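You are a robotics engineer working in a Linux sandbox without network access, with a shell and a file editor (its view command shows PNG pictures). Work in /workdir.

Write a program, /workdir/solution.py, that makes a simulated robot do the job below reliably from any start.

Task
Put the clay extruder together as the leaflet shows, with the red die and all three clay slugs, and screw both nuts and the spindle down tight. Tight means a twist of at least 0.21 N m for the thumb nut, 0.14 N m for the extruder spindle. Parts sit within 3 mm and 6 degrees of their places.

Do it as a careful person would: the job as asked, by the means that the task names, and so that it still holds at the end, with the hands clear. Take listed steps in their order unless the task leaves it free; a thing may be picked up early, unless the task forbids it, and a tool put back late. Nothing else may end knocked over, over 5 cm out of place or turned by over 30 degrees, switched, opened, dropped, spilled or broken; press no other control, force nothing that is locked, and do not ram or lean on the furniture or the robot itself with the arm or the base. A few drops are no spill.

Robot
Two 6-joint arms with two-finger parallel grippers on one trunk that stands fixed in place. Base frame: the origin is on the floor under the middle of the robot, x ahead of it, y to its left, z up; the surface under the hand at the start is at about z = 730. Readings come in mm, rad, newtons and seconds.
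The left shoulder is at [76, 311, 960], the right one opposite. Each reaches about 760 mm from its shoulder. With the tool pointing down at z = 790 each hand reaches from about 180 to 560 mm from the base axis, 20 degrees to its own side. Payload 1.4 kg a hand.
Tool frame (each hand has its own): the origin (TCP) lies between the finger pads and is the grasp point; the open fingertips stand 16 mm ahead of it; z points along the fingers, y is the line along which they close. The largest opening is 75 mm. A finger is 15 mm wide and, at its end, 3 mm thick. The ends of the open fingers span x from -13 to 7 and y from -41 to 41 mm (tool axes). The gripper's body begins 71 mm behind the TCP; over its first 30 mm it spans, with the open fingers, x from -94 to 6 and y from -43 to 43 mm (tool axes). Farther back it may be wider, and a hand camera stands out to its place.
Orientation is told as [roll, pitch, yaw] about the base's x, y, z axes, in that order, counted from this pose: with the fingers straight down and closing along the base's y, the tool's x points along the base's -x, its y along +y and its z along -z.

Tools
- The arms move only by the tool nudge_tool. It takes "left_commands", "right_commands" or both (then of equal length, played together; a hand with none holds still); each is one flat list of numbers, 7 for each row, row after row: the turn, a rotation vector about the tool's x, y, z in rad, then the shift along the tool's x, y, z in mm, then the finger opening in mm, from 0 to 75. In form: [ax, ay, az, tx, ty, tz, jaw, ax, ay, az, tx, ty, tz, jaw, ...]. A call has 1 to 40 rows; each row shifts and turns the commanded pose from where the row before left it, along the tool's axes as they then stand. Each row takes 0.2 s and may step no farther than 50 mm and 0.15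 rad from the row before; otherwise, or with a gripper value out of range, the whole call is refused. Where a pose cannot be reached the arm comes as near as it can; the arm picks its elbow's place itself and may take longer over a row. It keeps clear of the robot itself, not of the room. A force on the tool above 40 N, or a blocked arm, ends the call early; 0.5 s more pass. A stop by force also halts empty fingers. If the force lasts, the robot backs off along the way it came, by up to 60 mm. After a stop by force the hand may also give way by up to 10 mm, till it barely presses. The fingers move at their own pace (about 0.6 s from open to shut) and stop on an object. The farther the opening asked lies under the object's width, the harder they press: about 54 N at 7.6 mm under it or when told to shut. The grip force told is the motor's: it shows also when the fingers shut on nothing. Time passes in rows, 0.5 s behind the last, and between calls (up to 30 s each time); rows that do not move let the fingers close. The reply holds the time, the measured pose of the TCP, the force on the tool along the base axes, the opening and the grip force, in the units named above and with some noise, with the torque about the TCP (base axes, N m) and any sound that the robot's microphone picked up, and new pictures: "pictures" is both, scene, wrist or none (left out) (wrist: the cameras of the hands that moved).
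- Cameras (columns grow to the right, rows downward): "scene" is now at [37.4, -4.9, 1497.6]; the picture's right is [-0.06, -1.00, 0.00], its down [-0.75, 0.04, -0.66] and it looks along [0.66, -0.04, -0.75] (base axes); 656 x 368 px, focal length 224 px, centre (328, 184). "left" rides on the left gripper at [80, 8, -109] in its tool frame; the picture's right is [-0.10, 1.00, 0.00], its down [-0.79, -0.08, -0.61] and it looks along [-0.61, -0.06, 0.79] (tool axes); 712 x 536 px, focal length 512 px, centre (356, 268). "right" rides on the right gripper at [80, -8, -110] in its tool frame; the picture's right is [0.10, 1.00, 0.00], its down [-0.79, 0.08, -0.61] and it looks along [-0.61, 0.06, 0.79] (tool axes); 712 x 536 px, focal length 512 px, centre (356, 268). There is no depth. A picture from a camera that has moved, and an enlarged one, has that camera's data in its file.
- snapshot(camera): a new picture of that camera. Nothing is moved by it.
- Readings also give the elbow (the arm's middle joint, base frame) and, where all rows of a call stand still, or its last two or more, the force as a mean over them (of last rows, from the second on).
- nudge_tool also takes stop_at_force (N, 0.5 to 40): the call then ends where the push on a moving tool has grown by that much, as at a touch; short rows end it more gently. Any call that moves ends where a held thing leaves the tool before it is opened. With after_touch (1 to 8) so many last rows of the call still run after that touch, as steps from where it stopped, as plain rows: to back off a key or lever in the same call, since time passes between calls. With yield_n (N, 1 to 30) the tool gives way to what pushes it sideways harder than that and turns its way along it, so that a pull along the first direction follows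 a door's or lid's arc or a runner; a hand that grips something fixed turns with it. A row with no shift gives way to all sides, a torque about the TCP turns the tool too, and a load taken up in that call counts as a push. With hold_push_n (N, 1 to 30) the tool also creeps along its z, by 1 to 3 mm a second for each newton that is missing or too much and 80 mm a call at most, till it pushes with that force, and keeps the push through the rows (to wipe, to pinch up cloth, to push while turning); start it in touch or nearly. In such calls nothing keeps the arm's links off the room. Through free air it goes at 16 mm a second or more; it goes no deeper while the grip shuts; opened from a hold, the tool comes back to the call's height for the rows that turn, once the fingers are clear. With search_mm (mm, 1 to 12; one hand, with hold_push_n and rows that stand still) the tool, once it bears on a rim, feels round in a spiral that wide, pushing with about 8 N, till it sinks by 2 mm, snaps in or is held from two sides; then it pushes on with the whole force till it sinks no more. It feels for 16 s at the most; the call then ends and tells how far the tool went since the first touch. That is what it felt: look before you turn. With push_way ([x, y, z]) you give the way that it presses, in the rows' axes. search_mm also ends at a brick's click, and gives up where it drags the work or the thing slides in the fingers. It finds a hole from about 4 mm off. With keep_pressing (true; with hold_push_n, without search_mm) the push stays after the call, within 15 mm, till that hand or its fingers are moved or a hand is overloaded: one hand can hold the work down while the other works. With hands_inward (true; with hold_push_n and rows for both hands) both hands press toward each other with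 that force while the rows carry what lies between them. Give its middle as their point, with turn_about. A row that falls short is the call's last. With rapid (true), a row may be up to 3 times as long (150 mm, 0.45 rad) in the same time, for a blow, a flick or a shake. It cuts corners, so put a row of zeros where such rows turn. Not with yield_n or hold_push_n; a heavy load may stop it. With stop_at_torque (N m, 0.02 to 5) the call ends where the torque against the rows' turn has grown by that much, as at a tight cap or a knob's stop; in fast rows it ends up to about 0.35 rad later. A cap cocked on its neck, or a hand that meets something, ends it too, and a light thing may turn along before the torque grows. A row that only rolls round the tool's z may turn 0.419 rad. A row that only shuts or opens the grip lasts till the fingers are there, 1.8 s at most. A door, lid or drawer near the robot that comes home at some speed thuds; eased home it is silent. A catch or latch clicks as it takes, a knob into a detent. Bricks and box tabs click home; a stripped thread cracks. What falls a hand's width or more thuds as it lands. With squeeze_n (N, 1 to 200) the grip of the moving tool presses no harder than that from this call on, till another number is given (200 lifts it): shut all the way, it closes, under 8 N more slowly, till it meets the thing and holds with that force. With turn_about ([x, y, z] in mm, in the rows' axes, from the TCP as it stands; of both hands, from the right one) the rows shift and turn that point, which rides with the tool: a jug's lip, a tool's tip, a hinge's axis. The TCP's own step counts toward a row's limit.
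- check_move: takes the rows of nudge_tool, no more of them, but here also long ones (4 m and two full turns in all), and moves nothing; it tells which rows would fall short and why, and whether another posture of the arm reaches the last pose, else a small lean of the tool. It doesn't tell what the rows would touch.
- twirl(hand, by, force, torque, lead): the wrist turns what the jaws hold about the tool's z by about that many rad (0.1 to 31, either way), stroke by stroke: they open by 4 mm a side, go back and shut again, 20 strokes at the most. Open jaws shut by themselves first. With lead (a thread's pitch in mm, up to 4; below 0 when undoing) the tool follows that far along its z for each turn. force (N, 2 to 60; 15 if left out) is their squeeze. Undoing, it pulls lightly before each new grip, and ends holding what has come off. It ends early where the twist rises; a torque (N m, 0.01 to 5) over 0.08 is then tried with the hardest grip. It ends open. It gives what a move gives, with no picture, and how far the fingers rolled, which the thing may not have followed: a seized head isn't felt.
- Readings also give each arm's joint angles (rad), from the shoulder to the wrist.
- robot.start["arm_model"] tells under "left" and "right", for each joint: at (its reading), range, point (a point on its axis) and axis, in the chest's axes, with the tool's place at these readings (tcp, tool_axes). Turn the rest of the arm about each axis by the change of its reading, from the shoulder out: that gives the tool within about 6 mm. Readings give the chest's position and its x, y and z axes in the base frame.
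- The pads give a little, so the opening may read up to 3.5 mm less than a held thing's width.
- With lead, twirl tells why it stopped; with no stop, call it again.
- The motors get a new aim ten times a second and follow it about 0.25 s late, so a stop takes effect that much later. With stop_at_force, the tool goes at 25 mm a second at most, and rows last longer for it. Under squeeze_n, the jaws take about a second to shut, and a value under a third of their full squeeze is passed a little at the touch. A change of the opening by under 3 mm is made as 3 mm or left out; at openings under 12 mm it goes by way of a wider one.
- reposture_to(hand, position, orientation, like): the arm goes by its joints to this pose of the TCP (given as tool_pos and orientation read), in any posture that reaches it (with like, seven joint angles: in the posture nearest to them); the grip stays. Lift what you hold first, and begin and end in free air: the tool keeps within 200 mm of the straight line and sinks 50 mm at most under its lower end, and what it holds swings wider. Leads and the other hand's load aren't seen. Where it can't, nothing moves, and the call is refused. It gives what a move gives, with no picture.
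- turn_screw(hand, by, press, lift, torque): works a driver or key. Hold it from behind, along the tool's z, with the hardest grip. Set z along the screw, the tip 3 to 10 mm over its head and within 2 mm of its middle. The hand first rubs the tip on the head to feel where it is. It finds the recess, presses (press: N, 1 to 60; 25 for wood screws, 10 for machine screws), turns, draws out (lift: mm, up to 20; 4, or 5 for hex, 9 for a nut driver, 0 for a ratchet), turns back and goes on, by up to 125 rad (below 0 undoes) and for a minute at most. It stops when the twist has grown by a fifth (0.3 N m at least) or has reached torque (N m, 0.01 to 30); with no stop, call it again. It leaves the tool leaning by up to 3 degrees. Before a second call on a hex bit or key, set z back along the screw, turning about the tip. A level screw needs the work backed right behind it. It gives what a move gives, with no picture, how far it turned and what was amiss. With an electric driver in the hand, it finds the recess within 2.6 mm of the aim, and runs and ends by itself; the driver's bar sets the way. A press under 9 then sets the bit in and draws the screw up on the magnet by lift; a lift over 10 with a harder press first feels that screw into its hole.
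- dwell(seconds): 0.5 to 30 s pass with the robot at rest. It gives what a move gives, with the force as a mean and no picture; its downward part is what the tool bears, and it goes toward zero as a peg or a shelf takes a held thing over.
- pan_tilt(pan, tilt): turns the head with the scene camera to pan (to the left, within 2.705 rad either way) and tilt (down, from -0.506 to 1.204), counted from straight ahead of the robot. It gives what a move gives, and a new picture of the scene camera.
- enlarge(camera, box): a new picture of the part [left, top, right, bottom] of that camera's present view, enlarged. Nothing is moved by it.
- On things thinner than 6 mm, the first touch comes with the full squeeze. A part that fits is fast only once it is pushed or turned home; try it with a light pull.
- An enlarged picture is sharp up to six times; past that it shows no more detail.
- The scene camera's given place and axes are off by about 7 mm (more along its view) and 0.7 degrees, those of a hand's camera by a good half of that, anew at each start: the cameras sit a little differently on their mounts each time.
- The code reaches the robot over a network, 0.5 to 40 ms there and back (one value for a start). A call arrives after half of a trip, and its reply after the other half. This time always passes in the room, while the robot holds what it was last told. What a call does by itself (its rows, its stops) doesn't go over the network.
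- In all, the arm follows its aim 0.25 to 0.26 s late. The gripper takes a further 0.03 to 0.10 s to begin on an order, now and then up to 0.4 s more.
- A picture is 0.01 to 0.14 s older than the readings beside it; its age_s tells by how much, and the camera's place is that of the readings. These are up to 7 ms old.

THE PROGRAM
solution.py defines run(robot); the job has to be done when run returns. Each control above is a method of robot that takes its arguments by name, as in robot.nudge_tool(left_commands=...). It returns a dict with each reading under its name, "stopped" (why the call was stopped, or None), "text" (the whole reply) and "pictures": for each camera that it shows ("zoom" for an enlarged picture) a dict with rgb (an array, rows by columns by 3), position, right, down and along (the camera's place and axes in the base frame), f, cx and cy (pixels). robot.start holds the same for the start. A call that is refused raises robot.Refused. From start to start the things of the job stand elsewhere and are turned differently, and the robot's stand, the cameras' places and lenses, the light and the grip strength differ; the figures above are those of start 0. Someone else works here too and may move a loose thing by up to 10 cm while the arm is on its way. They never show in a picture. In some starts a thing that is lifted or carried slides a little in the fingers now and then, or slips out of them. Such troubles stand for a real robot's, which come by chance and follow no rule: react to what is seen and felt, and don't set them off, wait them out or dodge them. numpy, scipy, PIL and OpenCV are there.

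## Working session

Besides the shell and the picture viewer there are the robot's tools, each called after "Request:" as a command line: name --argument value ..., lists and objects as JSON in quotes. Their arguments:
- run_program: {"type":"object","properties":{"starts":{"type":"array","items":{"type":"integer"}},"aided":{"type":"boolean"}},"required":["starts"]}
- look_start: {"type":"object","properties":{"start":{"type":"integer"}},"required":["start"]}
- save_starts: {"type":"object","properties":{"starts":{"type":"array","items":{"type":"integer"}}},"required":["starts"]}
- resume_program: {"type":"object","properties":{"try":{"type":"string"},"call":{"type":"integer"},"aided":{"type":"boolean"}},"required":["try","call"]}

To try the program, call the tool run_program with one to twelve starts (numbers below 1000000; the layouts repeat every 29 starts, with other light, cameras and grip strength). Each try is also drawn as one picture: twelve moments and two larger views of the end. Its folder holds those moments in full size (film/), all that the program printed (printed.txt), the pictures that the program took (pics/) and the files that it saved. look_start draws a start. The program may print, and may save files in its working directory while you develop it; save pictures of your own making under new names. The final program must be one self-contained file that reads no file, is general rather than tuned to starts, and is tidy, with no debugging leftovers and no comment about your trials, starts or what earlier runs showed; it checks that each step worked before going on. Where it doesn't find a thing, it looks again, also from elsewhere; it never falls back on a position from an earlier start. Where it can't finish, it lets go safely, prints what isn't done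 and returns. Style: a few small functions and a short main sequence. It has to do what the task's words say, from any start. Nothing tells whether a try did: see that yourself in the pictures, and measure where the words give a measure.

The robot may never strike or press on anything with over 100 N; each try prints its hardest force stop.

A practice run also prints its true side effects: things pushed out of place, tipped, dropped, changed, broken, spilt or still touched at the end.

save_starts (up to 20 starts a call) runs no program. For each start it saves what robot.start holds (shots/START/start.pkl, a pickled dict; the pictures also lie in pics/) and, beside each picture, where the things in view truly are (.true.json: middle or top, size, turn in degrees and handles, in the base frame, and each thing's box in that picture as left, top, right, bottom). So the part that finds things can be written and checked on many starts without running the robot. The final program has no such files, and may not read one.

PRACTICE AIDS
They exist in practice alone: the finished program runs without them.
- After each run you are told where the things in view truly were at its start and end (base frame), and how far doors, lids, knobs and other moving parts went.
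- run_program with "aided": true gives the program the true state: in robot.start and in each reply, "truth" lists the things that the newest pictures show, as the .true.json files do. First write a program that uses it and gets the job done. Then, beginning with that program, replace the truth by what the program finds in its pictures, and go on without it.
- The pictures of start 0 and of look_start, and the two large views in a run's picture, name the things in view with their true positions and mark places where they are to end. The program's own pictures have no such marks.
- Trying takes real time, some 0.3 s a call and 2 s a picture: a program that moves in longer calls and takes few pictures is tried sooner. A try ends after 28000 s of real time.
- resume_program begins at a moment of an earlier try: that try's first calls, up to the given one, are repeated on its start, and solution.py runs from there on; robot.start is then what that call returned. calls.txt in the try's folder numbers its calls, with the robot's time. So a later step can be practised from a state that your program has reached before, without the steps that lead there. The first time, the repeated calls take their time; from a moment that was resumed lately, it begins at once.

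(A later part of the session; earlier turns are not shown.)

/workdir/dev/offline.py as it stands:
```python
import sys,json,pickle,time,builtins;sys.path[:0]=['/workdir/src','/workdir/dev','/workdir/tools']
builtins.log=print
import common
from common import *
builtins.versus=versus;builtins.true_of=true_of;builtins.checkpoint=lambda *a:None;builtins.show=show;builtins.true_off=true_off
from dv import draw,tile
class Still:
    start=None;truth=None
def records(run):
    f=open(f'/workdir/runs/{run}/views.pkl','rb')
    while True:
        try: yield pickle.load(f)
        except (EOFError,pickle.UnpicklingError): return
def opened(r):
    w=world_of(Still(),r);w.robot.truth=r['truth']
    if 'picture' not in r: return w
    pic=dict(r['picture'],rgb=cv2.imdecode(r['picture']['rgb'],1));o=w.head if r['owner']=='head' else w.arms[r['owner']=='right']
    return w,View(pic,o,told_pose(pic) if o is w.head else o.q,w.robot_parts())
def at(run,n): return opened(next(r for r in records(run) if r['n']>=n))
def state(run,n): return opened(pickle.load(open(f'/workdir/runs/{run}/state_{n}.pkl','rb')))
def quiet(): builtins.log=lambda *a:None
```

```bash
cd /workdir; cat src/survey.py src/calib.py
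```

```text
from calib import *


# ---------------------------------------------------------------- finding things

Look = collections.namedtuple("Look", "count solid colour leeway tilts")  # one solid's colour against the table's; degrees
ANY_TILT = (0, 15, 30, 48, 68, 90, 115, 145, 180)
LOOKS = {
    "board": Look(1, 0, (-0.22, 0.3, 0.06), (0.2, 0.1, 0.05), (0,)),
    "stand": Look(1, 0, (-0.75, -1.0, 0.19), (0.4, 0.4, 0.15), (0,)),
    "leaflet": Look(1, 1, (-0.9, -0.8, 0.1), (0.4, 0.4, 0.15), (0,)),
    "holder": Look(1, 0, (-0.35, 0.55, 0.1), (0.4, 0.12, 0.05), (0,)),
    "green die": Look(1, 0, (-0.65, -0.56, 0.95), (0.5, 0.5, 0.3), (0, 25)),
    "yellow die": Look(1, 0, (-0.27, 1.7, 0.9), (0.5, 0.5, 0.3), (0, 25)),
    "spindle": Look(1, 2, (-0.67, 1.3, -0.6), (0.5, 0.5, 0.3), (0, 70, 78, 86, 94)),
    "die": Look(1, 0, (-0.67, 1.4, -0.67), (0.5, 0.5, 0.3), ANY_TILT[:6]),
    "yoke": Look(1, 0, (-0.75, -0.9, 0.19), (0.4, 0.45, 0.15), (0, 25, 90, 165)),
    "barrel": Look(1, 1, (-0.6, 0.05, 0.02), (0.4, 0.2, 0.05), (0, 15, 82, 90, 98, 180)),
    "piston": Look(1, 0, (0.1, -0.2, -0.01), (0.25, 0.08, 0.04), ANY_TILT),
    "slug": Look(3, 0, (-0.6, -0.02, -0.03), (0.25, 0.1, 0.04), ANY_TILT[:6]),
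    "nut": Look(2, 1, (-1.0, -0.3, -0.07), (0.45, 0.1, 0.05), ANY_TILT),
}
ROUND = ("holder", "green die", "yellow die", "die", "barrel", "piston", "slug", "nut")
SUPPORTS = ("table", "board", "wall")
BEVELS, LIKELY, SURE = 0.25, 0.16, 0.25
CELL = 4.0
GRID = np.stack(np.meshgrid(np.arange(200, 900, CELL), np.arange(-600, 600, CELL), [TABLE_Z + 28], indexing="ij"), -1)[:, :, 0]


def resting_axes(kind):
    """The ways in which a thing of this kind may lie."""
    return [turn(Z, yaw) @ turn(X, tilt_ * DEG) for tilt_ in LOOKS[kind].tilts
            for yaw in np.linspace(0, 2 * np.pi, int(24 * np.sin(tilt_ * DEG)) + 1 if kind in ROUND else 60, endpoint=False)]


@functools.cache
def painted(kind):
    """Some points within the solid that has the kind's colour."""
    corners = SHAPES[kind].solids[LOOKS[kind].solid].edges()[:, 0]
    points = np.random.default_rng(0).dirichlet(np.full(len(corners), 3 / len(corners)), 30) @ corners
    return points - points.mean(0) + corners.mean(0)


@functools.cache
def girth(kind):
    """How much outline a thing of this kind usually shows."""
    return outline(Thing(kind, np.eye(4), resting=False), np.array([-400, 200, 800]), BEVELS)[2].sum()


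def oddness(thing):
    """Things mostly stand upright, except the spindle."""
    return 0.0 if thing.kind == "spindle" else 0.03 * tilt(thing.pose)


def missing(world, kind):
    return LOOKS[kind].count - sum(t.kind == kind for t in world.things + [arm.load for arm in world.arms if arm.load])


def standing(things):
    return [t for t in things if t.kind not in SUPPORTS]


def perched(thing):
    """Whether a loose thing lies on top of something."""
    return thing.points[:, 2].min() > TABLE_Z + 50


def mounted(world):
    """The stand and the parts that sit on it."""
    return [world.one("stand")] + [t for t in world.things if not t.resting]


def ground(world, points):
    """The height of the table, the board or the stand's foot under each point."""
    insides = (0.3 - t.distance(points * [1, 1, 0] + (t.pose[2, 3] + PLATE / 2) * Z) / 1.5 for t in world.things if t.kind in ("board", "stand"))
    return TABLE_Z + PLATE * sum(np.clip(inside, 0, 1) for inside in insides)


def rested(world, thing, eye, tipping):
    """The thing, slid along the line of sight, and tipped by steps of so many degrees, till it lies on the ground."""
    ray, around = (thing.middle - eye) / (thing.middle - eye)[2], np.linspace(0, 2 * np.pi, 16, endpoint=False)
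    tips = np.r_[np.zeros((1, 6)), np.c_[np.zeros((16, 3)), np.cos(around), np.sin(around), np.zeros(16)]] * DEG
    for share in (0, 1, 1, 1, 0.6, 0.6, 0.3, 0.3, 0.15, 0.15, 0.07, 0.03):
        poses = motion(tips[:17 if tipping else 1] * share * tipping, thing.middle) @ thing.pose
        points = apply(poses, thing.shape.points)
        rise = ((TABLE_Z if thing.kind == "board" else ground(world, points)) - points[..., 2]).max(1)
        thing = thing.at(shifted(poses[rise.argmin()], 0.6 * rise.min() * ray))
    return thing


def best_matches(view, things, likeness=None, count=5):
    """Slides each of the things across the picture. Gives those that match it best, and the best upright one."""
    kind, radius, rng = things[0].kind, things[0].shape.radius, np.random.default_rng(0)
    scale = view.f / norm(things[0].middle - view.eye)
    blur = min((2.5, 4, 6, 10), key=lambda b: abs(b - 0.07 * radius * scale))
    steps = np.arange(-14, 15) * blur / scale
    shifts = np.array([s for s in itertools.product(steps, steps, [0]) if np.hypot(*s[:2]) < radius]) @ view.pose[:3, :3].T
    offsets, found = view.project(things[0].middle + shifts)[:, None] - view.project(things[0].middle), []
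    for thing in things:
        points, tangents, weights = outline(thing.in_the_air(), view.eye, BEVELS)
        i = rng.choice(len(points), 120, p=weights / weights.sum())
        i = i[~thing.hides(points[i], view.eye)]
        support = edge_support(view, view.project(points[i]) + offsets, edge_normals(view, points[i], tangents[i]), blur)
        merit = (support - 0.25).sum(1) / 120 * weights.sum() / girth(kind) - oddness(thing)
        if likeness:
            merit += 0.3 * likeness(kind, view.project(apply(thing.pose, painted(kind))) + offsets).mean(1)
        found.append((merit.max(), thing.at(shifted(thing.pose, shifts[merit.argmax()]))))
    things = [thing for _, thing in sorted(found, key=lambda f: -f[0])]
    return things[:count] + [t for t in things if tilt(t.pose) < DEG and t not in things[:count]][:1]


def close_fit(world, view, part):
    """How well a close picture shows a part near where the head saw it, and the pose that it shows."""
    others, found = world.all_but(part), []
    ray = unit(part.middle - world.head.sight().eye)
    turned = [part.at(shifted(axes, part.middle - apply(axes, part.shape.middle))) for axes in resting_axes(part.kind) if part.kind in ROUND]
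    for guess in [part] + (best_matches(view, turned, count=8) if turned else []):
        spread = spread_of([2.5, 2.5, 4], 0, swing(Z, ray)) + spread_of(0, {"yoke": 3, "spindle": [2, 2, 20]}.get(part.kind, 6), guess.pose[:3, :3])
        for share in (1, 0.5):
            result = fit([view], [guess.in_the_air()], share * spread, others, edges_of=functools.partial(visible_edges, bevels=BEVELS), guessing=share == 1)
            guess = guess.at(result.move @ guess.pose)
        shown = visible_edges(view, [guess.in_the_air()], others, BEVELS)[2].sum() / girth(part.kind)
        floating = abs((guess.points[:, 2] - ground(world, guess.points)).min())
        found.append(((result.score - 0.3) * shown ** 0.6 - oddness(guess) - 0.01 * max(floating - 7, 0), result.score, guess.pose))
    log('  close', part.kind, ' '.join(f'{a:.2f},{b:.2f},{tilt(T) / DEG:.0f}' for a, b, T in found))
    return max(found, key=lambda f: f[0])[1:]


class Search:
    """Looks for things in one picture."""

    def __init__(self, world, view):
        self.world, self.view, self.pixels = world, view, view.project(GRID)
        self.bare = view.shows(GRID, standing(world.things), depth=-2)
        self.bare &= ~sum((t.distance(GRID) < 25 for t in world.things if t.kind == "leaflet"), np.zeros_like(self.bare))
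        self.away = np.maximum(sum(t.distance(GRID) for t in world.things if t.kind == "board"), np.zeros(self.bare.shape))
        table = lookup(view.colours, self.pixels) - np.multiply.outer(ground(world, GRID) > TABLE_Z, LOOKS["board"].colour)
        self.table = np.median(table[self.bare & (self.away < 80)], axis=0)

    def likeness(self, kind, pixels):
        return np.exp(-0.25 * norm((lookup(self.view.colours, pixels) - self.table - LOOKS[kind].colour) / LOOKS[kind].leeway) ** 2)

    def seeds(self, kind):
        """Places that have the kind's colour and edges around, best first."""
        size = np.sqrt(np.prod(painted(kind)[:, :2].std(0))) / CELL
        edges = norm(self.view.edges_at(self.pixels, 4))
        like = self.likeness(kind, self.pixels) * (1 - self.likeness("board", self.pixels)) * self.bare
        merit = cv2.GaussianBlur(like, (0, 0), size) - 0.4 * cv2.GaussianBlur(like, (0, 0), 3 * size)
        merit *= cv2.GaussianBlur(edges * self.bare, (0, 0), 1.5 * size) / (1 + (self.away / 150) ** 2 * (kind != "leaflet"))
        for _ in range(LOOKS[kind].count + 5):
            seed = GRID[np.unravel_index(np.argmax(merit * self.bare), merit.shape)]
            merit[norm(GRID - seed) < 3 * size * CELL] = 0
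            yield seed

    def guesses(self, kind, seed):
        """The poses near a seed whose outlines and colour match best."""
        ray, things = (seed - self.view.eye) / (seed - self.view.eye)[2], []
        for axes in resting_axes(kind):
            inner = apply(axes, painted(kind))
            height = TABLE_Z + PLATE / 2 - apply(axes, SHAPES[kind].points)[:, 2].min() + inner[:, 2].mean()
            things.append(Thing(kind, shifted(axes, seed + ray * (height - seed[2]) - inner.mean(0))))
        return best_matches(self.view, things, self.likeness)

    def evidence(self, thing, trust=0.0):
        """How much the edges and the colour in the picture speak for a thing. A hidden colour counts by the trust."""
        view, others, inner = self.view, self.world.all_but(thing), apply(thing.pose, painted(thing.kind))
        points, tangents, weights = visible_edges(view, [thing.in_the_air()], others, BEVELS)
        if not len(points):
            return 0.0
        pixels, normals = view.project(points)[None], edge_normals(view, points, tangents)
        contrast = abs(self.likeness(thing.kind, pixels + 2 * normals) - self.likeness(thing.kind, pixels - 2 * normals))
        support = np.maximum(edge_support(view, pixels, normals, 1.5), contrast)[0]
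        seen = view.shows(inner, standing(others))
        colour = (self.likeness(thing.kind, view.project(inner)[None])[0] @ seen + 3 * trust) / (seen.sum() + 3)
        return (support - 0.3) @ weights / girth(thing.kind) * min(colour / 0.6, 1)

    def polished(self, thing, tipping, leaning):
        """The thing, laid onto the picture and onto the ground."""
        others, size = self.world.all_but(thing), thing.shape.radius / 30
        for share in (1, 0.3):
            thing = rested(self.world, thing, self.view.eye, tipping)
            spread = spread_of([2 + size, 2 + size, 0.01], [leaning, leaning, 4]) * share
            found = fit([self.view], [thing.in_the_air()], spread, others, edges_of=functools.partial(visible_edges, bevels=BEVELS), guessing=share * size > 1.5)
            thing = thing.at(found.move @ thing.pose)
        return thing

    def best_of(self, guesses):
        """The evidence for the best pose near these guesses, and the thing at that pose. Steady poses are preferred."""
        tries = [(self.polished(t, 0, 0.01), 0.0) for t in guesses if len(LOOKS[t.kind].tilts) == 1]
        if not tries:
            tries = [(self.polished(t, 8, 1), 0.0) for t in guesses] + [(self.polished(t, 0, 5), 0.1) for t in guesses[:3]]
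        scores = [self.evidence(thing) - oddness(thing) - doubt for thing, doubt in tries]
        return max(scores), tries[np.argmax(scores)][0]

    def follow(self, group):
        """Shifts a rigid group of things onto the picture. Tells whether it is still there, as far as that shows."""
        thing, others = group[0], self.world.all_but(*group)
        shown = visible_edges(self.view, [thing.in_the_air()], self.world.all_but(thing), BEVELS)[2].sum() / girth(thing.kind)
        if shown < 0.35:
            return True
        found = fit([self.view], [t.in_the_air() for t in group], spread_of([2, 2, 0.01], [0.01, 0.01, 1]), others,
                    edges_of=functools.partial(visible_edges, bevels=BEVELS), guessing=False)
        for t in group:
            t.pose = found.move @ t.pose
        log('  follow', thing.kind, round(shown, 2), round(self.evidence(thing, 0.6), 2), gap(pose(thing.middle), found.move @ pose(thing.middle))[:2])
        return self.evidence(thing, trust=0.6) > LIKELY * min(shown, 1)

    def find_board(self):
        """Adds the board to the world, where it covers the most of its colour."""
        woody, yaws = self.likeness("board", self.pixels), np.arange(0, 180, 3) * DEG
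        offsets = np.mgrid[-90:91, -90:91, 1:2][..., 0].transpose(1, 2, 0) * CELL
        shapes = [np.float32(Thing("board", turn(Z, yaw)).distance(offsets) < 0) for yaw in yaws]
        covers = np.array([cv2.filter2D(woody, -1, shape / shape.sum(), borderType=cv2.BORDER_CONSTANT) for shape in shapes])
        k, i, j = np.unravel_index(covers.argmax(), covers.shape)
        log('  board', covers.max())
        if covers.max() < 0.3:
            raise Trouble("the board isn't to be seen")
        self.world.things = [t for t in self.world.things if t.kind != "board"]
        self.world.things.append(self.polished(Thing("board", turn(Z, yaws[k], GRID[i, j] - SHAPES["board"].middle)), 0, 0.01))

    def find(self, kind):
        """Adds the missing things of a kind to the world."""
        def add(thing):
            if missing(self.world, kind) and all(t.distance(thing.middle) > 3 + 35 * (t.kind == "leaflet") for t in standing(self.world.things)):
                self.world.things.append(thing)
                self.bare[self.bare] = ~thing.hides(GRID[self.bare], self.view.eye, depth=-2)

        unsure = []
        for seed in self.seeds(kind):
            if not missing(self.world, kind):
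                break
            score, thing = self.best_of(self.guesses(kind, seed))
            log('  seed', kind, seed, round(score, 2), thing.middle, round(tilt(thing.pose) / DEG))
            if score > SURE:
                add(thing)
            elif score > LIKELY and all(t.kind != kind or t.distance(thing.middle) > 10 for t in self.world.mirages):
                unsure.append((score, thing))
        for _, thing in sorted(unsure, key=lambda f: -f[0]):
            add(thing)


def follow_stand(world, view):
    """Keeps track of the stand and what it carries."""
    group, before = mounted(world), world.things
    if Search(world, view).follow(group):
        return
    world.things = world.all_but(*group)
    Search(world, view).find("stand")
    found, world.things = [t.pose for t in world.things if t.kind == "stand"], before
    log('  STAND LOST', len(found))
    if found:
        move = twin("stand", found[0], group[0].pose) @ inv(group[0].pose)
        for thing in group:
            thing.pose = move @ thing.pose


def twin(kind, goal, like):
    """The goal, turned about its axis as far as a thing of this kind doesn't mind, to be nearest the given pose."""
    T = inv(goal) @ like
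    return goal @ turn(Z, np.pi * (T[0, 0] < 0) if kind in ("yoke", "stand") else np.arctan2(T[1, 0] - T[0, 1], T[0, 0] + T[1, 1]))


def update(world, known=()):
    """Brings the world up to date with what the head sees. Gives the cells that it saw bare."""
    x, y, _ = (520, 0, 0) if missing(world, "board") else world.one("board").middle
    view = world.head.mosaic(np.array(list(itertools.product((x - 230, x + 290), (y - 520, y + 520), (TABLE_Z, TABLE_Z + 70)))))
    world.things = [t for t in world.things if t.kind != "clutter"]
    search = Search(world, view)
    if missing(world, "board") or not search.follow([world.one("board")]):
        search.find_board()
    loose = [t for t in standing(world.things) if t.kind != "stand" and t.resting and not perched(t) and t not in known]
    for thing in loose:
        if not search.follow([thing]):
            world.things.remove(thing)
    if not missing(world, "stand"):
        follow_stand(world, view)
    search = Search(world, view)
    for kind in LOOKS:
        search.find(kind)
    return search.bare


def survey(world, kinds=(), looks=0):
    """Looks at everything with the arms out of the way, and then for things of these kinds that are missing."""
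    for arm in world.arms:
        arm.park()
    bare = update(world)
    if missing(world, "stand"):
        raise Trouble("the stand isn't to be seen")
    seek(world, kinds, bare, looks)


def seek(world, kinds, bare, looks):
    """Looks for missing things with the hands' cameras, first where the head can't see."""
    def visible(choice):
        sight = choice[0].sight(choice[1])
        seen = spots[sight.frames(spots, 40) & (unit(sight.eye - spots)[:, 2] > 0.5)]
        return sight.shows(seen, standing(world.things), depth=-8).sum()

    chance = np.exp(-(np.maximum(world.one("board").distance(GRID), 0) / 100) ** 2) * (world.one("stand").distance(GRID) > 0)
    for _ in range(looks):
        if not any(missing(world, kind) for kind in kinds):
            break
        chance *= np.where(cv2.erode(np.uint8(bare), np.ones((9, 9))), 0.05, 1)
        spots = world.rng.choice(GRID.reshape(-1, 3), 200, p=chance.ravel() / chance.sum())
        choices = [(arm, q) for arm in world.arms for spot in spots[:8] for q in viewpoints(arm, spot, 300, 450, 45, 100, steepest=-0.6)[:4]]
        if choices:
            arm, q = max(choices, key=visible)
            arm.set_jaw(OPEN)
            arm.travel(q, margin=40)
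            search = Search(world, arm.view())
            for kind in kinds:
                search.find(kind)
            bare = search.bare
            arm.park()


def prepare(world):
    """Finds the things and learns the errors of arms and cameras."""
    world.things = [t for t in world.things if t.kind == "table"] + [Thing("clutter", pose((720, 0, TABLE_Z)))]
    world.call("pan_tilt", pan=world.rng.uniform(-0.06, 0.06), tilt=0.95)
    survey(world)
    world.things.append(Thing("wall", pose((500, world.one("board").middle[1] - 740, 0))))
    calibration = Calibration(world)
    calibration.add(world.head.view(world.one("stand").points, 100))
    for arm in world.arms:
        calibrate(calibration, arm)
        arm.park()
    world.things = [t for t in world.things if t.kind not in LOOKS or t in calibration.anchors]
    survey(world, LOOKS, looks=3)
from arm import *


# ---------------------------------------------------------------- learning the errors of arms and cameras

FINGER_OUTLINE = np.array([[7.34, 23.08, -50.59], [7.11, 7.39, -12.63], [6.65, 2.74, 15.46], [5.77, 0.16, 15.19],
                           [-6.65, -0.26, 12.93], [-40.87, 1.49, -27.26]])
PLAY = spread_of(0.7, 0.15)  # what no model of the errors tells


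def fit_mount(arm, views):
    """Finds where the camera sits on the hand, from the outline of the wide open fingers in its pictures."""
    corners = np.array([(FINGER_OUTLINE + [0, OPEN / 2, 0]) * [1, side, 1] for side in (-1, 1)])
    sides = np.diff(corners, axis=1)[:, :, None].repeat(10, axis=2)
    points = (corners[:, :-1, None] + sides * np.linspace(0.12, 0.88, 10)[:, None]).reshape(-1, 3)
    sides = sides.reshape(-1, 3)
    for view in views:
        view.pose = arm.mount
    found = fit(views, [Thing("robot", np.eye(4), PALM)], spread_of([3, 2, 5], 0.5, arm.mount[:3, :3]), pivot=arm.mount[:3, 3],
                edges_of=lambda view, hand, _: (apply(hand[0].pose, points), unit(sides), norm(sides) / 5))
    if found.score < 0.4:
        raise Trouble(f"the {arm.name} camera doesn't see its fingers")
    arm.mount = inv(found.move) @ arm.mount


class Calibration:
    """One least-squares problem for the errors of head and arms and for the poses of the stand and the board."""

    def __init__(self, world):
        self.world, self.sightings = world, []
        self.anchors = {thing: (thing.at(thing.pose), spread_of([8, 8, slack], [slack / 2, slack / 2, 2]))
                        for thing, slack in ((world.one("stand"), 1.0), (world.one("board"), 0.1))}
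        sizes = {owner: len(owner.errors) for owner in (world.head, *world.arms)} | dict.fromkeys(self.anchors, 6)
        self.slots = {key: slice(end - size, end) for (key, size), end in zip(sizes.items(), np.cumsum(list(sizes.values())))}
        self.x = np.concatenate([np.zeros(6) if key in self.anchors else key.errors for key in sizes])
        self.doubt = np.eye(len(self.x))

    def anchor_pose(self, thing, x):
        first, spread = self.anchors[thing]
        return motion(x[..., self.slots[thing]] @ spread.T, first.middle) @ first.pose

    def seen_as(self, owner, stance, thing, x):
        """The middle of an anchor in a camera's axes, for (a stack of) values of the unknowns."""
        return inv(owner.camera_at(stance, x[..., self.slots[owner]])) @ self.anchor_pose(thing, x) @ pose(thing.shape.middle)

    def likely_motions(self, owner, stance, thing):
        """How far off an anchor may appear in a picture."""
        camera = owner.camera_at(stance, owner.errors)
        moves = gap(thing.pose @ pose(thing.shape.middle), camera @ self.seen_as(owner, stance, thing, self.x + self.doubt))
        return np.linalg.cholesky(moves.T @ moves + 2 * PLAY ** 2)

    def add(self, view):
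        """Learns from a picture. Tells whether it showed the stand."""
        for thing in self.anchors:
            view.pose = view.owner.camera_at(view.stance, view.owner.errors)
            found = fit([view], [thing], self.likely_motions(view.owner, view.stance, thing), self.world.all_but(thing))
            log('  cal', thing.kind, round(found.score, 2), gap(pose(thing.middle), found.move @ pose(thing.middle)) / [1, 1, 1, DEG, DEG, DEG])
            if found.score < 0.45:
                return thing.kind != "stand"
            firmness = found.firmness @ inv(np.eye(6) + PLAY ** 2 @ found.firmness) + 1e-6 * np.eye(6)
            measured = found.move @ thing.pose @ pose(thing.shape.middle)
            self.sightings.append((view.owner, view.stance, thing, view.pose, measured, np.linalg.cholesky(firmness)))
            self.solve()
        return True

    def misses(self, x):
        return np.stack([gap(measured, camera @ self.seen_as(owner, stance, thing, x)) @ weight
                         for owner, stance, thing, camera, measured, weight in self.sightings], -2)

    def solve(self):
        count = len(self.x)
        for round_ in range(4):
            misses = self.misses(self.x + 1e-4 * np.eye(count + 1, count, -1))
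            misses *= (1 + (round_ > 0) * norm(misses[0]) ** 2 / 20)[:, None] ** -0.5
            slopes = (misses[1:] - misses[0]).reshape(count, -1) * 1e4
            covariance = inv(slopes @ slopes.T + np.eye(count))
            self.x = self.x - covariance @ (slopes @ misses[0].ravel() + self.x)
        self.doubt = np.linalg.cholesky(covariance).T
        for key, slot in self.slots.items():
            if key in self.anchors:
                key.pose = self.anchor_pose(key, self.x)
            else:
                key.errors = self.x[slot]


def viewpoints(arm, target, near, far, margin, count=1500, steepest=-0.1):
    """Joint angles, drawn at random, at which the hand is clear of things and its camera has the target in view."""
    rng = arm.world.rng
    toward = heading(target - shoulder(arm.side))
    axes = (turn(Z, toward + rng.normal(0, 0.8, count)) @ turn(Y, -rng.uniform(steepest, steepest + 1.5, count))
            @ turn(X, rng.normal(0, 0.15, count)) @ pose(axes=DOWN))
    sight = unit(np.c_[rng.uniform(-0.15, 0.15, count), rng.uniform(-0.25, 0.05, count), np.ones(count)])
    in_tool = apply(arm.mount, sight * rng.uniform(near, far, (count, 1)))
    q = arm.joints(pose(target) @ axes @ pose(-in_tool))
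    q = q[joint_room(q) > 0.12]
    return q[arm.clearance(q, OPEN, enough=margin) >= margin]


def calibrate(calibration, arm, pictures=7):
    """Takes pictures of the stand from the postures that the arm is least sure of."""
    stand = arm.world.one("stand")
    choices, views, good = list(viewpoints(arm, stand.middle, 270, 430, 45, 400))[:80], [], 0
    while choices and len(views) < 2 * pictures and good < pictures:
        worth = [np.log(np.diag(calibration.likely_motions(arm, q, stand))).sum() - norm((q - arm.q) * TRAVEL) / 250 for q in choices]
        arm.travel(choices.pop(np.argmax(worth)), margin=40)
        views.append(arm.view())
        if len(views) == 2:
            fit_mount(arm, views)
            good += calibration.add(views[0])
        if len(views) >= 2:
            good += calibration.add(views[-1])
    if good < pictures - 2:
        raise Trouble(f"the {arm.name} camera doesn't find the stand")
```

```bash
cd /workdir; cat src/vision.py; cat dev/common.py; cat tools/lg.sh
```

```text
from geom import *


# ---------------------------------------------------------------- fitting shapes to pictures

OPPONENTS = np.array([[1 / 3, 1.6, -1], [1 / 3, 0, 2], [1 / 3, -1.6, -1]], np.float32)  # RGB to light, red-blue, green-purple
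Fit = collections.namedtuple("Fit", "move score firmness length")


class Sight:
    """A camera with the lens of a picture, at a pose. The robot's parts block its view, with a berth in mm."""

    def __init__(self, picture, T, blockers, berth=0.1):
        self.f, self.centre = picture["f"], np.array([picture["cx"], picture["cy"]]) - 0.5
        self.size, self.pose, self.blockers, self.berth = np.array(picture["rgb"].shape[1::-1]), T, blockers, berth

    @property
    def eye(self):
        return self.pose[:3, 3]

    def project(self, points):
        q = apply(inv(self.pose), points)
        return self.f * q[..., :2] / np.maximum(q[..., 2:], 1) + self.centre

    def frames(self, points, border=3):
        pixels = self.project(points)
        return ((pixels >= border) & (pixels < self.size - border)).all(-1)

    def shows(self, points, things=(), depth=0.15):
        """Which points are in the picture, and neither behind the things nor behind the robot."""
        seen = self.frames(points)
        for thing, skin in [(t, depth) for t in things] + [(t, -self.berth) for t in self.blockers]:
            seen[seen] = ~thing.hides(points[seen], self.eye, skin)
        return seen

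    def box(self, points, margin):
        """The part of the picture that holds the points, with a margin in mm."""
        pixels, margin = self.project(points), margin * self.f / norm(points.mean(0) - self.eye)
        low = np.clip(pixels.min(0) - margin, 0, self.size - 40)
        return [int(v) for v in (*low, *np.clip(pixels.max(0) + margin, low + 40, self.size))]

    def move(self, by):
        self.pose, self.blockers = by @ self.pose, [t.at(by @ t.pose) for t in self.blockers]


class View(Sight):
    """A picture, with the head or arm that took it and how that stood."""

    def __init__(self, picture, owner, stance, blockers):
        super().__init__(picture, owner.camera_at(stance, owner.errors), blockers, owner.BERTH)
        self.owner, self.stance, self.edge_maps = owner, stance, {}
        self.smooth = cv2.GaussianBlur(picture["rgb"].astype(np.float32) + 14, (0, 0), 0.8)
        self.colours = np.log(self.smooth) @ OPPONENTS

    def edges_at(self, pixels, blur):
        """The edge strength (0 to 1) at these pixels, as vectors at twice the angle of the edges' normals."""
        step = 1 + (blur >= 4)
        if blur not in self.edge_maps:
            field, power = 0, 0.001
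            for channel in range(3):
                image = cv2.GaussianBlur(self.colours[..., channel], (0, 0), 0.5 * blur)[::step, ::step]
                slope = (cv2.Sobel(image, -1, 1, 0) + 1j * cv2.Sobel(image, -1, 0, 1)) * (0.09 * blur / step)
                field += slope ** 2
                power += abs(slope) ** 2
            self.edge_maps[blur] = cv2.GaussianBlur((field / power)[..., None].view(np.float32), (0, 0), 0.6 * blur / step)
        return lookup(self.edge_maps[blur], pixels / step)


def told_pose(picture):
    return pose(picture["position"], rot(rotvec(np.c_[picture["right"], picture["down"], picture["along"]])))


def exposed_like(image, sample):
    """The image, made as bright as a smaller picture of the same things."""
    return image * np.median((sample + 1.0) / (cv2.resize(image, sample.shape[1::-1], interpolation=cv2.INTER_AREA) + 1.0)).astype(np.float32)


def lookup(image, pixels, border=cv2.BORDER_CONSTANT):
    return cv2.remap(image, pixels.astype(np.float32), None, cv2.INTER_LINEAR, borderMode=border)


def outline(thing, eye, bevels=0.0):
    """The edges of a thing that face the eye: points, directions and weights. Blunt creases get the weight bevels."""
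    shape, T = thing.shape, thing.pose
    sight = apply(inv(T), eye) - shape.points
    front1, front2 = (sight * shape.face1).sum(1) > 0, (sight * shape.face2).sum(1) > 0
    weights = shape.lengths * np.where(front1 != front2, 1.0, front1 * np.select([shape.bend > 70 * DEG, shape.bend > 40 * DEG], [0.4, bevels]))
    if thing.resting:
        weights = weights * np.where(shape.points[:, 2] < shape.shaded, 0.1, 1.0)
    i = np.flatnonzero(weights)
    return apply(T, shape.points[i]), shape.tangents[i] @ T[:3, :3].T, weights[i]


def visible_edges(view, things, others, bevels=0.0):
    points, tangents, weights = (np.concatenate(v) for v in zip(*(outline(t, view.eye, bevels) for t in things)))
    seen = view.shows(points, [*things, *others])
    return points[seen], tangents[seen], weights[seen]


def edge_normals(view, points, tangents):
    along = unit(view.project(points + 0.5 * tangents) - view.project(points))
    return np.stack([-along[..., 1], along[..., 0]], -1)


def edge_support(view, pixels, normals, blur):
    """For stacks of edge points: how strong an edge of the right direction the picture has at each."""
    doubled = np.stack([normals[..., 0] ** 2 - normals[..., 1] ** 2, 2 * normals[..., 0] * normals[..., 1]], -1)
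    return (view.edges_at(pixels, blur) * doubled).sum(-1)


def nearest_edges(view, points, normals, reach):
    """How far along its normal each point's best edge lies (pixels), and how clear that edge is (0 to 1)."""
    steps = np.arange(-reach - 1, reach + 1.01, 0.5)
    across = view.project(points)[:, None] + steps[:, None] * normals[:, None]
    along = normals[:, None, ::-1] * [1.5, -1.5]
    profile = sum(lookup(view.smooth, across + k * along, cv2.BORDER_REPLICATE) for k in (-1, 0, 1)) / 3
    rise = profile[:, 2:] - profile[:, :-2]
    contrast, slope = norm(rise / profile[:, 1:-1] @ OPPONENTS), norm(rise @ OPPONENTS)
    before, here, after = slope[:, :-2], slope[:, 1:-1], slope[:, 2:]
    merit = ((here >= before) & (here >= after)) * np.sqrt(contrast[:, 1:-1]) * np.exp(-(steps[2:-2] / reach) ** 2)
    best = np.arange(len(points)), merit.argmax(1)
    fine = 0.25 * (before - after)[best] / np.minimum((before - 2 * here + after)[best], -1e-6)
    return steps[2:-2][best[1]] + np.clip(fine, -0.25, 0.25), np.minimum(contrast[:, 1:-1][best] / 0.05, 1) * (merit[best] > 0)


def rough_guesses(edges, spread, pivot, count=3):
    """A random search for the motions (in units of the spread) that best lay the edges on the pictures."""
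    rng, samples, sways = np.random.default_rng(0), [], []
    for view, (points, tangents, weights) in edges:
        i = rng.choice(len(points), 160, p=weights / weights.sum())
        normals = edge_normals(view, points[i], tangents[i])
        samples.append((view, points[i], normals, np.sqrt(weights.sum())))
        sways.append(edge_slopes(view, points[i], normals, pivot) @ spread)
    sways = np.concatenate(sways)
    stiffness = sways.T @ sways / len(sways)
    guesses = rng.normal(size=(4000, 6)) * 1.2
    for blur in [b for b in (10, 6, 6, 4, 4, 2.5, 2.5) if b < 3 + np.sqrt(np.trace(stiffness))]:
        moves = motion(guesses @ spread.T, pivot)
        merit = sum(share * edge_support(view, view.project(apply(moves, points)), normals, blur).mean(1)
                    for view, points, normals, share in samples) / sum(s[3] for s in samples)
        ranked = guesses[np.argsort(0.004 * (guesses ** 2).sum(1) - merit)[:400]]
        best = []
        while len(ranked) and len(best) < 25:
            best.append(ranked[0])
            ranked = ranked[(((ranked - ranked[0]) @ stiffness) * (ranked - ranked[0])).sum(1) > (0.4 * blur) ** 2]
        scatter = np.linalg.cholesky(np.linalg.inv(stiffness / (0.3 * blur) ** 2 + 4 * np.eye(6)))
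        guesses = np.r_[best, np.repeat(best, 40, axis=0) + rng.normal(size=(40 * len(best), 6)) @ scatter.T]
    return best[:count]


def edge_slopes(view, points, normals, pivot):
    """Pixels that each edge point moves along its normal, for each mm and rad of a motion."""
    q = apply(inv(view.pose), points)
    slope = np.c_[normals, -(normals * q[:, :2]).sum(1) / q[:, 2]] * view.f / q[:, 2:] @ view.pose[:3, :3].T
    return np.c_[slope, np.cross(points - pivot, slope)]


def polish(edges, spread, pivot, guess, reaches):
    """Robust least squares on the edges near a guess: the better guess, the share of edges that fit, their firmness."""
    for reach in reaches:
        move, rows = motion(spread @ guess, pivot), []
        for view, (points, tangents, weights) in edges:
            points = apply(move, points)
            normals = edge_normals(view, points, tangents @ move[:3, :3].T)
            noise = np.hypot(0.45, 0.2 * view.f / norm(points - view.eye))
            offsets, clear = nearest_edges(view, points, normals, np.ceil(reach * noise.mean()))
            rows.append((edge_slopes(view, points, normals, pivot) / noise[:, None], offsets / noise, clear, weights))
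        plain, offsets, clear, weights = (np.concatenate(v) for v in zip(*rows))
        slopes, step = plain @ spread, np.zeros(6)
        for _ in range(4):
            trust = weights / 10 * clear / (1 + ((offsets - slopes @ step) / (0.4 * reach)) ** 2) ** 2
            step = np.linalg.solve(slopes.T @ (slopes * trust[:, None]) + np.eye(6), slopes.T @ (trust * offsets) - guess)
        guess = guess + step
    score = np.average(clear * np.exp(-0.25 * (offsets - slopes @ step) ** 2), weights=weights)
    return guess, score, plain.T @ (plain * trust[:, None])


def fit(views, things, spread, others=(), pivot=None, edges_of=visible_edges, guessing=True):
    """Finds the motion that lays the things' edges on the pictures. The spread's six columns are likely motions."""
    pivot = things[0].middle if pivot is None else pivot

    def edges_at(guess):
        move = motion(spread @ guess, pivot)
        found = [(v, edges_of(v, [t.at(move @ t.pose) for t in things], others)) for v in views]
        return [(v, (apply(inv(move), p), d @ move[:3, :3], w)) for v, (p, d, w) in found if w.sum() > 15]

    edges = edges_at(np.zeros(6))
    if not edges:
        return Fit(np.eye(4), 0.0, np.zeros((6, 6)), 0.0)
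    tries = [polish(edges, spread, pivot, guess, (6, 4)) for guess in [np.zeros(6)] + (rough_guesses(edges, spread, pivot) if guessing else [])]
    guess = max(tries, key=lambda t: t[1] - 0.004 * t[0] @ t[0])[0]
    edges = edges_at(guess) or edges
    guess, score, firmness = polish(edges, spread, pivot, guess, (5, 4, 3, 3))
    return Fit(motion(spread @ guess, pivot), score, firmness, sum(weights.sum() for _, (*_, weights) in edges))


def spread_of(shift, turn, axes=np.eye(3)):
    """A spread from mm along and degrees about the given axes."""
    return np.kron(np.eye(2), axes) * np.r_[np.broadcast_to(shift, 3), np.broadcast_to(turn, 3) * DEG]


def joined(*spreads):
    """The spread of several independent motions together."""
    return np.linalg.cholesky(sum(spread @ spread.T for spread in spreads))
from main import *
import pickle, time, traceback, sys, os, json
np.set_printoptions(suppress=True, precision=2, linewidth=200)
LOGF = open('log.txt', 'w') if __name__ != 'common' else None
VIEWF = open('views.pkl', 'wb') if LOGF else None
def log(*a):
    print(*a, file=LOGF, flush=True)
def short(t): return t['name'].split()[-1]
class Proxy:
    def __init__(s, robot):
        s._r = robot; s.start = robot.start; s.Refused = robot.Refused; s.n = 0; s.truth = robot.start.get('truth'); s.known = {}
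    def __getattr__(s, name):
        def f(**k):
            t = time.time(); r = getattr(s._r, name)(**k); s.n += 1
            if r.get('truth'): s.truth = r['truth']
            h = 'left' if 'left_commands' in k or k.get('hand') == 'left' or k.get('camera') == 'left' else 'right'
            o = {a: (len(b) // 7 if 'commands' in a else b) for a, b in k.items()}
            extra = ' | '.join(l for l in r['text'].split('\n') if not l.startswith(('clock','left_','right_','chest','head pan','truth')) and 'joints allow' not in l)[:400]
            if name in ('snapshot', 'enlarge'): log(f"#{s.n} {name} {k['camera']} [{time.time()-t:.1f}s]")
            else: log(f"#{s.n} {name} {o} t={r.get('clock')} {r.get(h+'_tool_pos')} F{r.get(h+'_wrist_force')} M{r.get(h+'_wrist_torque')} o={r.get(h+'_opening')} g={r.get(h+'_finger_force')} {r.get('stopped')} {extra} [{time.time()-t:.1f}s]")
            return r
        return f
def state_of(w):
    lens = lambda o: dict(o.lens, rgb=o.lens['rgb'].shape)
    return dict(n=w.robot.n, arms=[(a.errors, a.mount, a.jaw, a.load and (a.load.kind, a.load.pose), a.aim) for a in w.arms], head=w.head.errors,
                things=[(t.kind, t.pose, t.resting) for t in w.things], lens=[lens(o) for o in (w.head, *w.arms)], truth=w.robot.truth,
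                readings={a: b for a, b in w.readings.items() if a not in ('pictures', 'text', 'truth', 'arm_model')})
def world_of(robot, st):
    first = robot.start; robot.n = st['n']
    pics = {k: dict(l, rgb=np.zeros(l['rgb'], np.uint8)) for k, l in zip(('scene', 'left', 'right'), st['lens'])}
    robot.start = dict(st['readings'], pictures=pics)
    w = World(robot); robot.start = first; w.head.errors = st['head']
    for a, (e, m, j, l, aim) in zip(w.arms, st['arms']): a.errors, a.mount, a.jaw, a.load, a.aim = e, m, j, l and Thing(*l, resting=False), aim
    w.things = [Thing(k, T, resting=r) for k, T, r in st['things']]
    return w
def checkpoint(w, tag):
    if LOGF: pickle.dump(state_of(w), open(f'state_{w.robot.n}.pkl', 'wb')); log('CHECKPOINT', tag, w.robot.n, round(time.process_time()))
def restore(robot, run, n): return world_of(robot, pickle.load(open(f'/workdir/runs/{run}/state_{n}.pkl', 'rb')))
if LOGF:
    _init = View.__init__
    def _record(s, picture, owner, stance, blockers):
        _init(s, picture, owner, stance, blockers)
        png = cv2.imencode('.png', np.clip(picture['rgb'], 0, 255).astype(np.uint8), [cv2.IMWRITE_PNG_COMPRESSION, 1])[1]
        pickle.dump(dict(state_of(owner.world), picture=dict(picture, rgb=png), owner=getattr(owner, 'name', 'head'), by=sys._getframe(2).f_code.co_name), VIEWF); VIEWF.flush()
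    View.__init__ = _record
def truth_things(truth):
    out = []
    for t in truth:
        k = short(t)
        if k not in SHAPES or k == 'leaflet': continue
        T = turn(Z, t['yaw'] * DEG, t['centre']) @ pose((0, 0, -t['size'][2] / 2))
        th = Thing(k, T); th.tilt = t['tilt']; out.append(th)
        if k == 'board': out.append(Thing('holder', T @ pose((287, -37, 12))))
    return out
def show(T): return f"{T[:3,3]} z{T[:3,2]/DEG} yaw {heading(T[:3,0])/DEG:.1f}"
def true_of(w, kind, near):
    c = [t for t in w.robot.truth or [] if t['name'].endswith(kind.split()[-1])]
    if c:
        t = min(c, key=lambda t: norm(np.subtract(t['centre'], near))); return t['centre'], t['yaw'], t['tilt']
def versus(w, t):
    r = true_of(w, t.kind, t.middle)
    return f"{t.kind} {t.middle.round(1)} tilt {tilt(t.pose) / DEG:.0f}" + (f" TRUE d{(t.middle - r[0]).round(1)} tilt {r[2]}" if r else '')
def true_off(w, kind, seat):
    """the true place of the part's foot against the seat, by way of the true stand"""
    st = true_of(w, 'stand', seat[:3, 3])
    if not st: return ''
    mine = w.one('stand'); T = twin('stand', turn(Z, st[1] * DEG, st[0]) @ pose((0, 0, -92)), mine.pose) @ inv(mine.pose) @ seat
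    r = true_of(w, kind, apply(T, SHAPES[kind].middle))
    return r and f"TRUE {(r[0] - apply(T, SHAPES[kind].middle)).round(1)} yaw {r[1]} tilt {r[2]} stand {st}"
def report(w):
    st = true_of(w, 'stand', np.zeros(3))
    if not st: return ''
    T = inv(turn(Z, st[1] * DEG, st[0]) @ pose((0, 0, -92)))
    return ' '.join(f"{short(t)}{apply(T, t['centre']).round().astype(int).tolist()}/{t['tilt']}" for t in w.robot.truth if short(t) in GRIPS and norm(apply(T, t['centre'])[:2]) < 70)
job = run
def run(robot):
    p = Proxy(robot)
    try: (main if 'main' in globals() else job)(p)
    except Exception: print(traceback.format_exc()[-900:])
#!/bin/bash
# compact view of a run's log: lg.sh run [first line]
tail -n +${2:-1} /workdir/runs/$1/log.txt | grep -v -E "^#[0-9]+ (snapshot|enlarge)" | sed -E "s/nudge_tool \{'(l|r)[a-z]+_commands': /\1/; s/ None  ?\[.*//; s/, /,/g" | cut -c1-${3:-200}
```

```bash
cd /workdir; grep -n -E "TROUBLE|CHECKPOINT|FETCH|  part |load2|  seen|inspected|close slug" runs/036_start55/log.txt | cut -c1-230 | head -70
```

```text
129:CHECKPOINT red die 48 94
153:FETCH die [480.1 355.2 749.1] tilt 0 TRUE d[10.1 -2.8  0.1] tilt 0 left 0.92 55.0 pitch 60 roll 0 False
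180:  seen die [478.5 356.5 750.5] tilt 1 TRUE d[ 8.5 -1.5  1.5] tilt 0 shift [-1.63  1.3   1.48] [2.56 0.73] moved []
190:CHECKPOINT taken 71 99
217:  load2 0.87 [ 0.03 -0.03  0.06 -0.05  0.13  0.04] OFF [0.64 9.91 1.09] TRUE [-0. -0. 10.] yaw -60.0 tilt 0 stand ([470.0, 65.0, 834.0], -90.0, 0)
233:  load2 0.92 [-0.24  0.04 -0.09  0.01 -0.79 -0.06] OFF [1.41 1.74 1.35] TRUE [ 1. -0.  2.] yaw -60.0 tilt 1 stand ([470.0, 65.0, 834.0], -90.0, 0)
241:  part 0.93 OFF [ 0.62 -0.28  0.81] TRUE [-0. -0.  0.] yaw -62.0 tilt 0 stand ([470.0, 65.0, 834.0], -90.0, 0)
242:CHECKPOINT mounted 94 110
243:CHECKPOINT barrel 94 110
268:FETCH barrel [444.7 273.5 784.1] tilt 0 TRUE d[ 9.7 -2.5  0.1] tilt 0 left 1.05 55.0 pitch 50 roll 0 False
289:  seen barrel [443.3 272.4 784.3] tilt 0 TRUE d[ 8.3 -3.6  0.3] tilt 0 shift [-1.33 -1.05  0.24] [1.73 0.25] moved []
298:CHECKPOINT taken 118 116
324:  load2 0.89 [ 0.09  0.02 -0.07 -0.05 -0.02 -0.02] OFF [ 1.05 19.27  0.49] TRUE [ 0.  1. 19.] yaw -139.0 tilt 0 stand ([470.0, 65.0, 834.0], -90.0, 0)
339:  load2 0.92 [-0.02 -0.    0.02 -0.01 -0.01 -0.02] OFF [ 1.34 -0.25  0.19] TRUE [1. 0. 0.] yaw -139.0 tilt 0 stand ([470.0, 65.0, 834.0], -90.0, 0)
347:  part 0.91 OFF [ 1.18 -0.24  0.08] TRUE [1. 0. 0.] yaw -139.0 tilt 0 stand ([470.0, 65.0, 834.0], -90.0, 0)
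348:CHECKPOINT mounted 141 125
349:CHECKPOINT first slug 141 125
373:FETCH slug [498.1 187.9 753. ] tilt 0 TRUE d[ 9.1 -3.1  0. ] tilt 0 left 0.98 55.0 pitch 50 roll 0 False
377:  close slug 0.65,0.95,0 0.64,0.94,1 0.65,0.95,0 0.65,0.96,0 0.28,0.65,32 0.64,0.94,0 0.28,0.65,31 0.17,0.53,29 0.10,0.49,71
394:  seen slug [497.7 188.5 753.9] tilt 0 TRUE d[ 8.7 -2.5  0.9] tilt 0 shift [-0.4   0.68  0.9 ] [1.17 0.41] moved []
404:CHECKPOINT taken 166 133
431:  load2 0.95 [ 0.01 -0.01  0.06 -0.03  0.01  0.07] OFF [ 0.09 16.13  0.51] TRUE [ 1.  1. 16.] yaw -138.0 tilt 0 stand ([470.0, 65.0, 834.0], -90.0, 0)
446:  load2 0.95 [-0.06  0.01  0.07  0.   -0.04 -0.  ] OFF [ 0.42 -0.79  0.23] TRUE [-0.  1. -1.] yaw -138.0 tilt 0 stand ([470.0, 65.0, 834.0], -90.0, 0)
454:  part 0.26 OFF [0.2  0.33 0.67] TRUE [  1.  -0. -66.] yaw -139.0 tilt 0 stand ([470.0, 65.0, 834.0], -90.0, 0)
455:CHECKPOINT mounted 189 141
456:CHECKPOINT second slug 189 141
479:FETCH slug [625.7 228.2 741. ] tilt 0 TRUE d[ 9.7 -3.8  0. ] tilt 0 left 0.96 55.0 pitch 50 roll 0 False
483:  close slug 0.19,0.50,17 0.15,0.48,18 0.18,0.58,17 0.19,0.59,17 0.03,0.41,28 0.17,0.50,18 -0.11,0.27,26 -0.01,0.30,6 -0.00,0.48,86 -0.23,0.17,6
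484:TROUBLE the slug isn't where it was
506:FETCH slug [618.2 293.  741. ] tilt 0 TRUE d[10.2 -4.   0. ] tilt 0 left 0.97 55.0 pitch 50 roll 0 False
510:  close slug 0.48,0.88,1 0.12,0.43,11 0.25,0.61,30 0.48,0.88,1 0.25,0.60,22 0.39,0.77,3 0.00,0.33,62 0.27,0.64,29 0.27,0.63,30
529:  seen slug [618.  294.3 743.2] tilt 1 TRUE d[10.  -2.7  2.2] tilt 0 shift [-0.15  1.21  2.18] [2.53 0.71] moved []
538:CHECKPOINT taken 224 164
565:  load2 0.72 [ 0.02  0.01  0.01  0.03  0.02 -0.05] OFF [ 2.83 15.07  0.37] TRUE [-2. -0. 14.] yaw -114.0 tilt 0 stand ([470.0, 65.0, 834.0], -90.0, 0)
582:  load2 0.93 [-0.01  0.03  0.05 -0.03 -0.04  0.03] OFF [ 0.88 -0.23  0.11] TRUE [1. 1. 0.] yaw -114.0 tilt 0 stand ([470.0, 65.0, 834.0], -90.0, 0)
590:  part 0.24 OFF [3.5  3.58 1.3 ] TRUE [  1.   1. -44.] yaw -114.0 tilt 0 stand ([470.0, 65.0, 834.0], -90.0, 0)
591:CHECKPOINT mounted 248 174
592:CHECKPOINT third slug 248 174
614:FETCH slug [596.3 155.8 748.6] tilt 31 TRUE d[ 8.3 -4.2 -0.4] tilt 38 left 0.96 55.0 pitch 70 roll 0 False
618:  close slug 0.54,0.87,37 0.37,0.70,16 0.55,0.88,37 0.36,0.69,17 0.34,0.67,16 0.19,0.59,67 0.15,0.54,23 0.18,0.57,67 0.54,0.87,37
636:  seen slug [598.1 157.  751. ] tilt 37 TRUE d[10.1 -3.   2. ] tilt 38 shift [1.78 1.23 2.43] [3.38 5.97] moved []
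646:CHECKPOINT taken 273 182
672:  load2 0.81 [-0.06 -0.    0.14 -0.    0.05 -0.01] OFF [ 1.39 15.93  0.2 ] TRUE [ 0. -1. 15.] yaw -138.0 tilt 0 stand ([470.0, 65.0, 834.0], -90.0, 0)
689:  load2 0.88 [-0.1   0.02 -0.08 -0.02 -0.81  0.04] OFF [0.81 0.61 0.53] TRUE [ 1. -1.  1.] yaw -137.0 tilt 0 stand ([470.0, 65.0, 834.0], -90.0, 0)
698:  part 0.71 OFF [ 0.6  -8.28  1.66] TRUE [  1.  -1. -22.] yaw -138.0 tilt 0 stand ([470.0, 65.0, 834.0], -90.0, 0)
700:  close slug -1.00,0.78,0 -1.00,0.00,0 -1.28,0.32,96 -1.15,0.38,50 -1.12,0.45,95 -1.13,0.45,96 -1.02,0.52,16 -1.04,0.54,88 -1.18,0.40,100
701:TROUBLE the slug doesn't sit in its place
725:  close slug -0.77,0.62,3 -0.85,0.49,48 -0.78,0.57,50 -0.79,0.55,50 -0.91,0.42,32 -0.89,0.40,28 -0.81,0.54,48 -0.83,0.51,63 -0.84,0.50,53 -0.82,0.55,3
726:TROUBLE the slug isn't where it was
850:TROUBLE the slug isn't to be found
973:TROUBLE the slug isn't to be found
1096:TROUBLE the slug isn't to be found
1219:TROUBLE the slug isn't to be found
1342:TROUBLE the slug isn't to be found
1465:TROUBLE the slug isn't to be found
```

```bash
cd /workdir; sed -n 690,702p runs/036_start55/log.txt | cut -c1-200; cat dev/vw.py; grep -h -A0 "  part " runs/03[3-6]_*/log.txt | grep -E "\-(66|44|22|65|43|21|67|45|23)\.\]" | awk '{print $2}' | sort -n | tr '\n' ' '
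```

```text
#294 nudge_tool {'left_commands': 1} t=404.5 [470.1, 68.4, 890.2] F[0.3, -1.2, -0.1] M[0.01, 0.02, -0.02] o=43.0 g=0.0 None  [2.8s]
#295 nudge_tool {'left_commands': 10} t=407.0 [419.7, 76.3, 909.0] F[0.2, -0.8, -1.0] M[0.02, -0.02, -0.01] o=43.0 g=0.0 None  [3.5s]
#296 enlarge left [1.3s]
  anchor left 0.82 [-1.16 -1.2  -0.52 -0.19 -0.01  0.  ] [0.06 0.06 0.19]
  watch 143 50 1.56 60 [ -58.47 -273.16  167.26]
#297 nudge_tool {'right_commands': 7} t=410.4 [452.9, -84.1, 994.7] F[-0.7, -0.1, -0.6] M[0.01, 0.01, 0.03] o=75.0 g=0.0 None  [4.1s]
#298 enlarge right [1.1s]
  anchor right 0.71 [ 0.34 -0.19  0.05  0.07  0.07 -0.93] [0.04 0.06 0.38]
  part 0.71 OFF [ 0.6  -8.28  1.66] TRUE [  1.  -1. -22.] yaw -138.0 tilt 0 stand ([470.0, 65.0, 834.0], -90.0, 0)
#299 enlarge left [1.7s]
  close slug -1.00,0.78,0 -1.00,0.00,0 -1.28,0.32,96 -1.15,0.38,50 -1.12,0.45,95 -1.13,0.45,96 -1.02,0.52,16 -1.04,0.54,88 -1.18,0.40,100
TROUBLE the slug doesn't sit in its place
#300 nudge_tool {'left_commands': 21} t=417.8 [260.6, 422.7, 998.2] F[0.0, 0.0, 0.2] M[-0.01, 0.03, -0.05] o=43.0 g=0.0 None  [7.8s]
"""vw.py run n n n ... : recorded views with the believed load/mounted things"""
import sys;sys.path.insert(0,'/workdir/dev')
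from offline import *
ims=[];args=sys.argv[1:]
for spec in args:
    run,ns=spec.split(':');ns=[int(n) for n in ns.split(',')]
    for r in records(run):
        if r['n']>max(ns): break
        if r['n'] in ns:
            w,v=opened(r);held=[a.held for a in w.arms if a.load]
            im=draw(v,held+([] if held else standing(w.things)),1,w.things if held else (),gamma=.7)
            s=min(370/im.shape[0],500/im.shape[1]) if r['owner']!='head' else 1000/im.shape[1];im=cv2.resize(im,None,fx=s,fy=s,interpolation=cv2.INTER_AREA)
            cv2.putText(im,f"{r['n']} {r['by']}",(4,16),0,.55,(0,255,255),1);ims.append(im)
tile(ims,3 if max(i.shape[1] for i in ims)<600 else 1)
0.14 0.15 0.16 0.17 0.18 0.19 0.19 0.19 0.19 0.19 0.2 0.2 0.21 0.21 0.22 0.22 0.22 0.23 0.23 0.23 0.23 0.24 0.24 0.24 0.25 0.25 0.25 0.25 0.26 0.26 0.26 0.26 0.26 0.26 0.26 0.27 0.27 0.27 0.28 0.28 0.28 0.28 0.28 0.28 0.29 0.29 0.29 0.29 0.29 0.3 0.3 0.31 0.31 0.31 0.31 0.31 0.31 0.32 0.32 0.32 0.32 0.32 0.32 0.32 0.32 0.32 0.33 0.33 0.33 0.34 0.34 0.34 0.34 0.35 0.35 0.35 0.35 0.36 0.36 0.36 0.36 0.36 0.36 0.37 0.37 0.37 0.37 0.38 0.38 0.38 0.4 0.4 0.41 0.41 0.42 0.43 0.44 0.44 0.44 0.45 0.47 0.5 0.51 0.52 0.53 0.56 0.71 
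```

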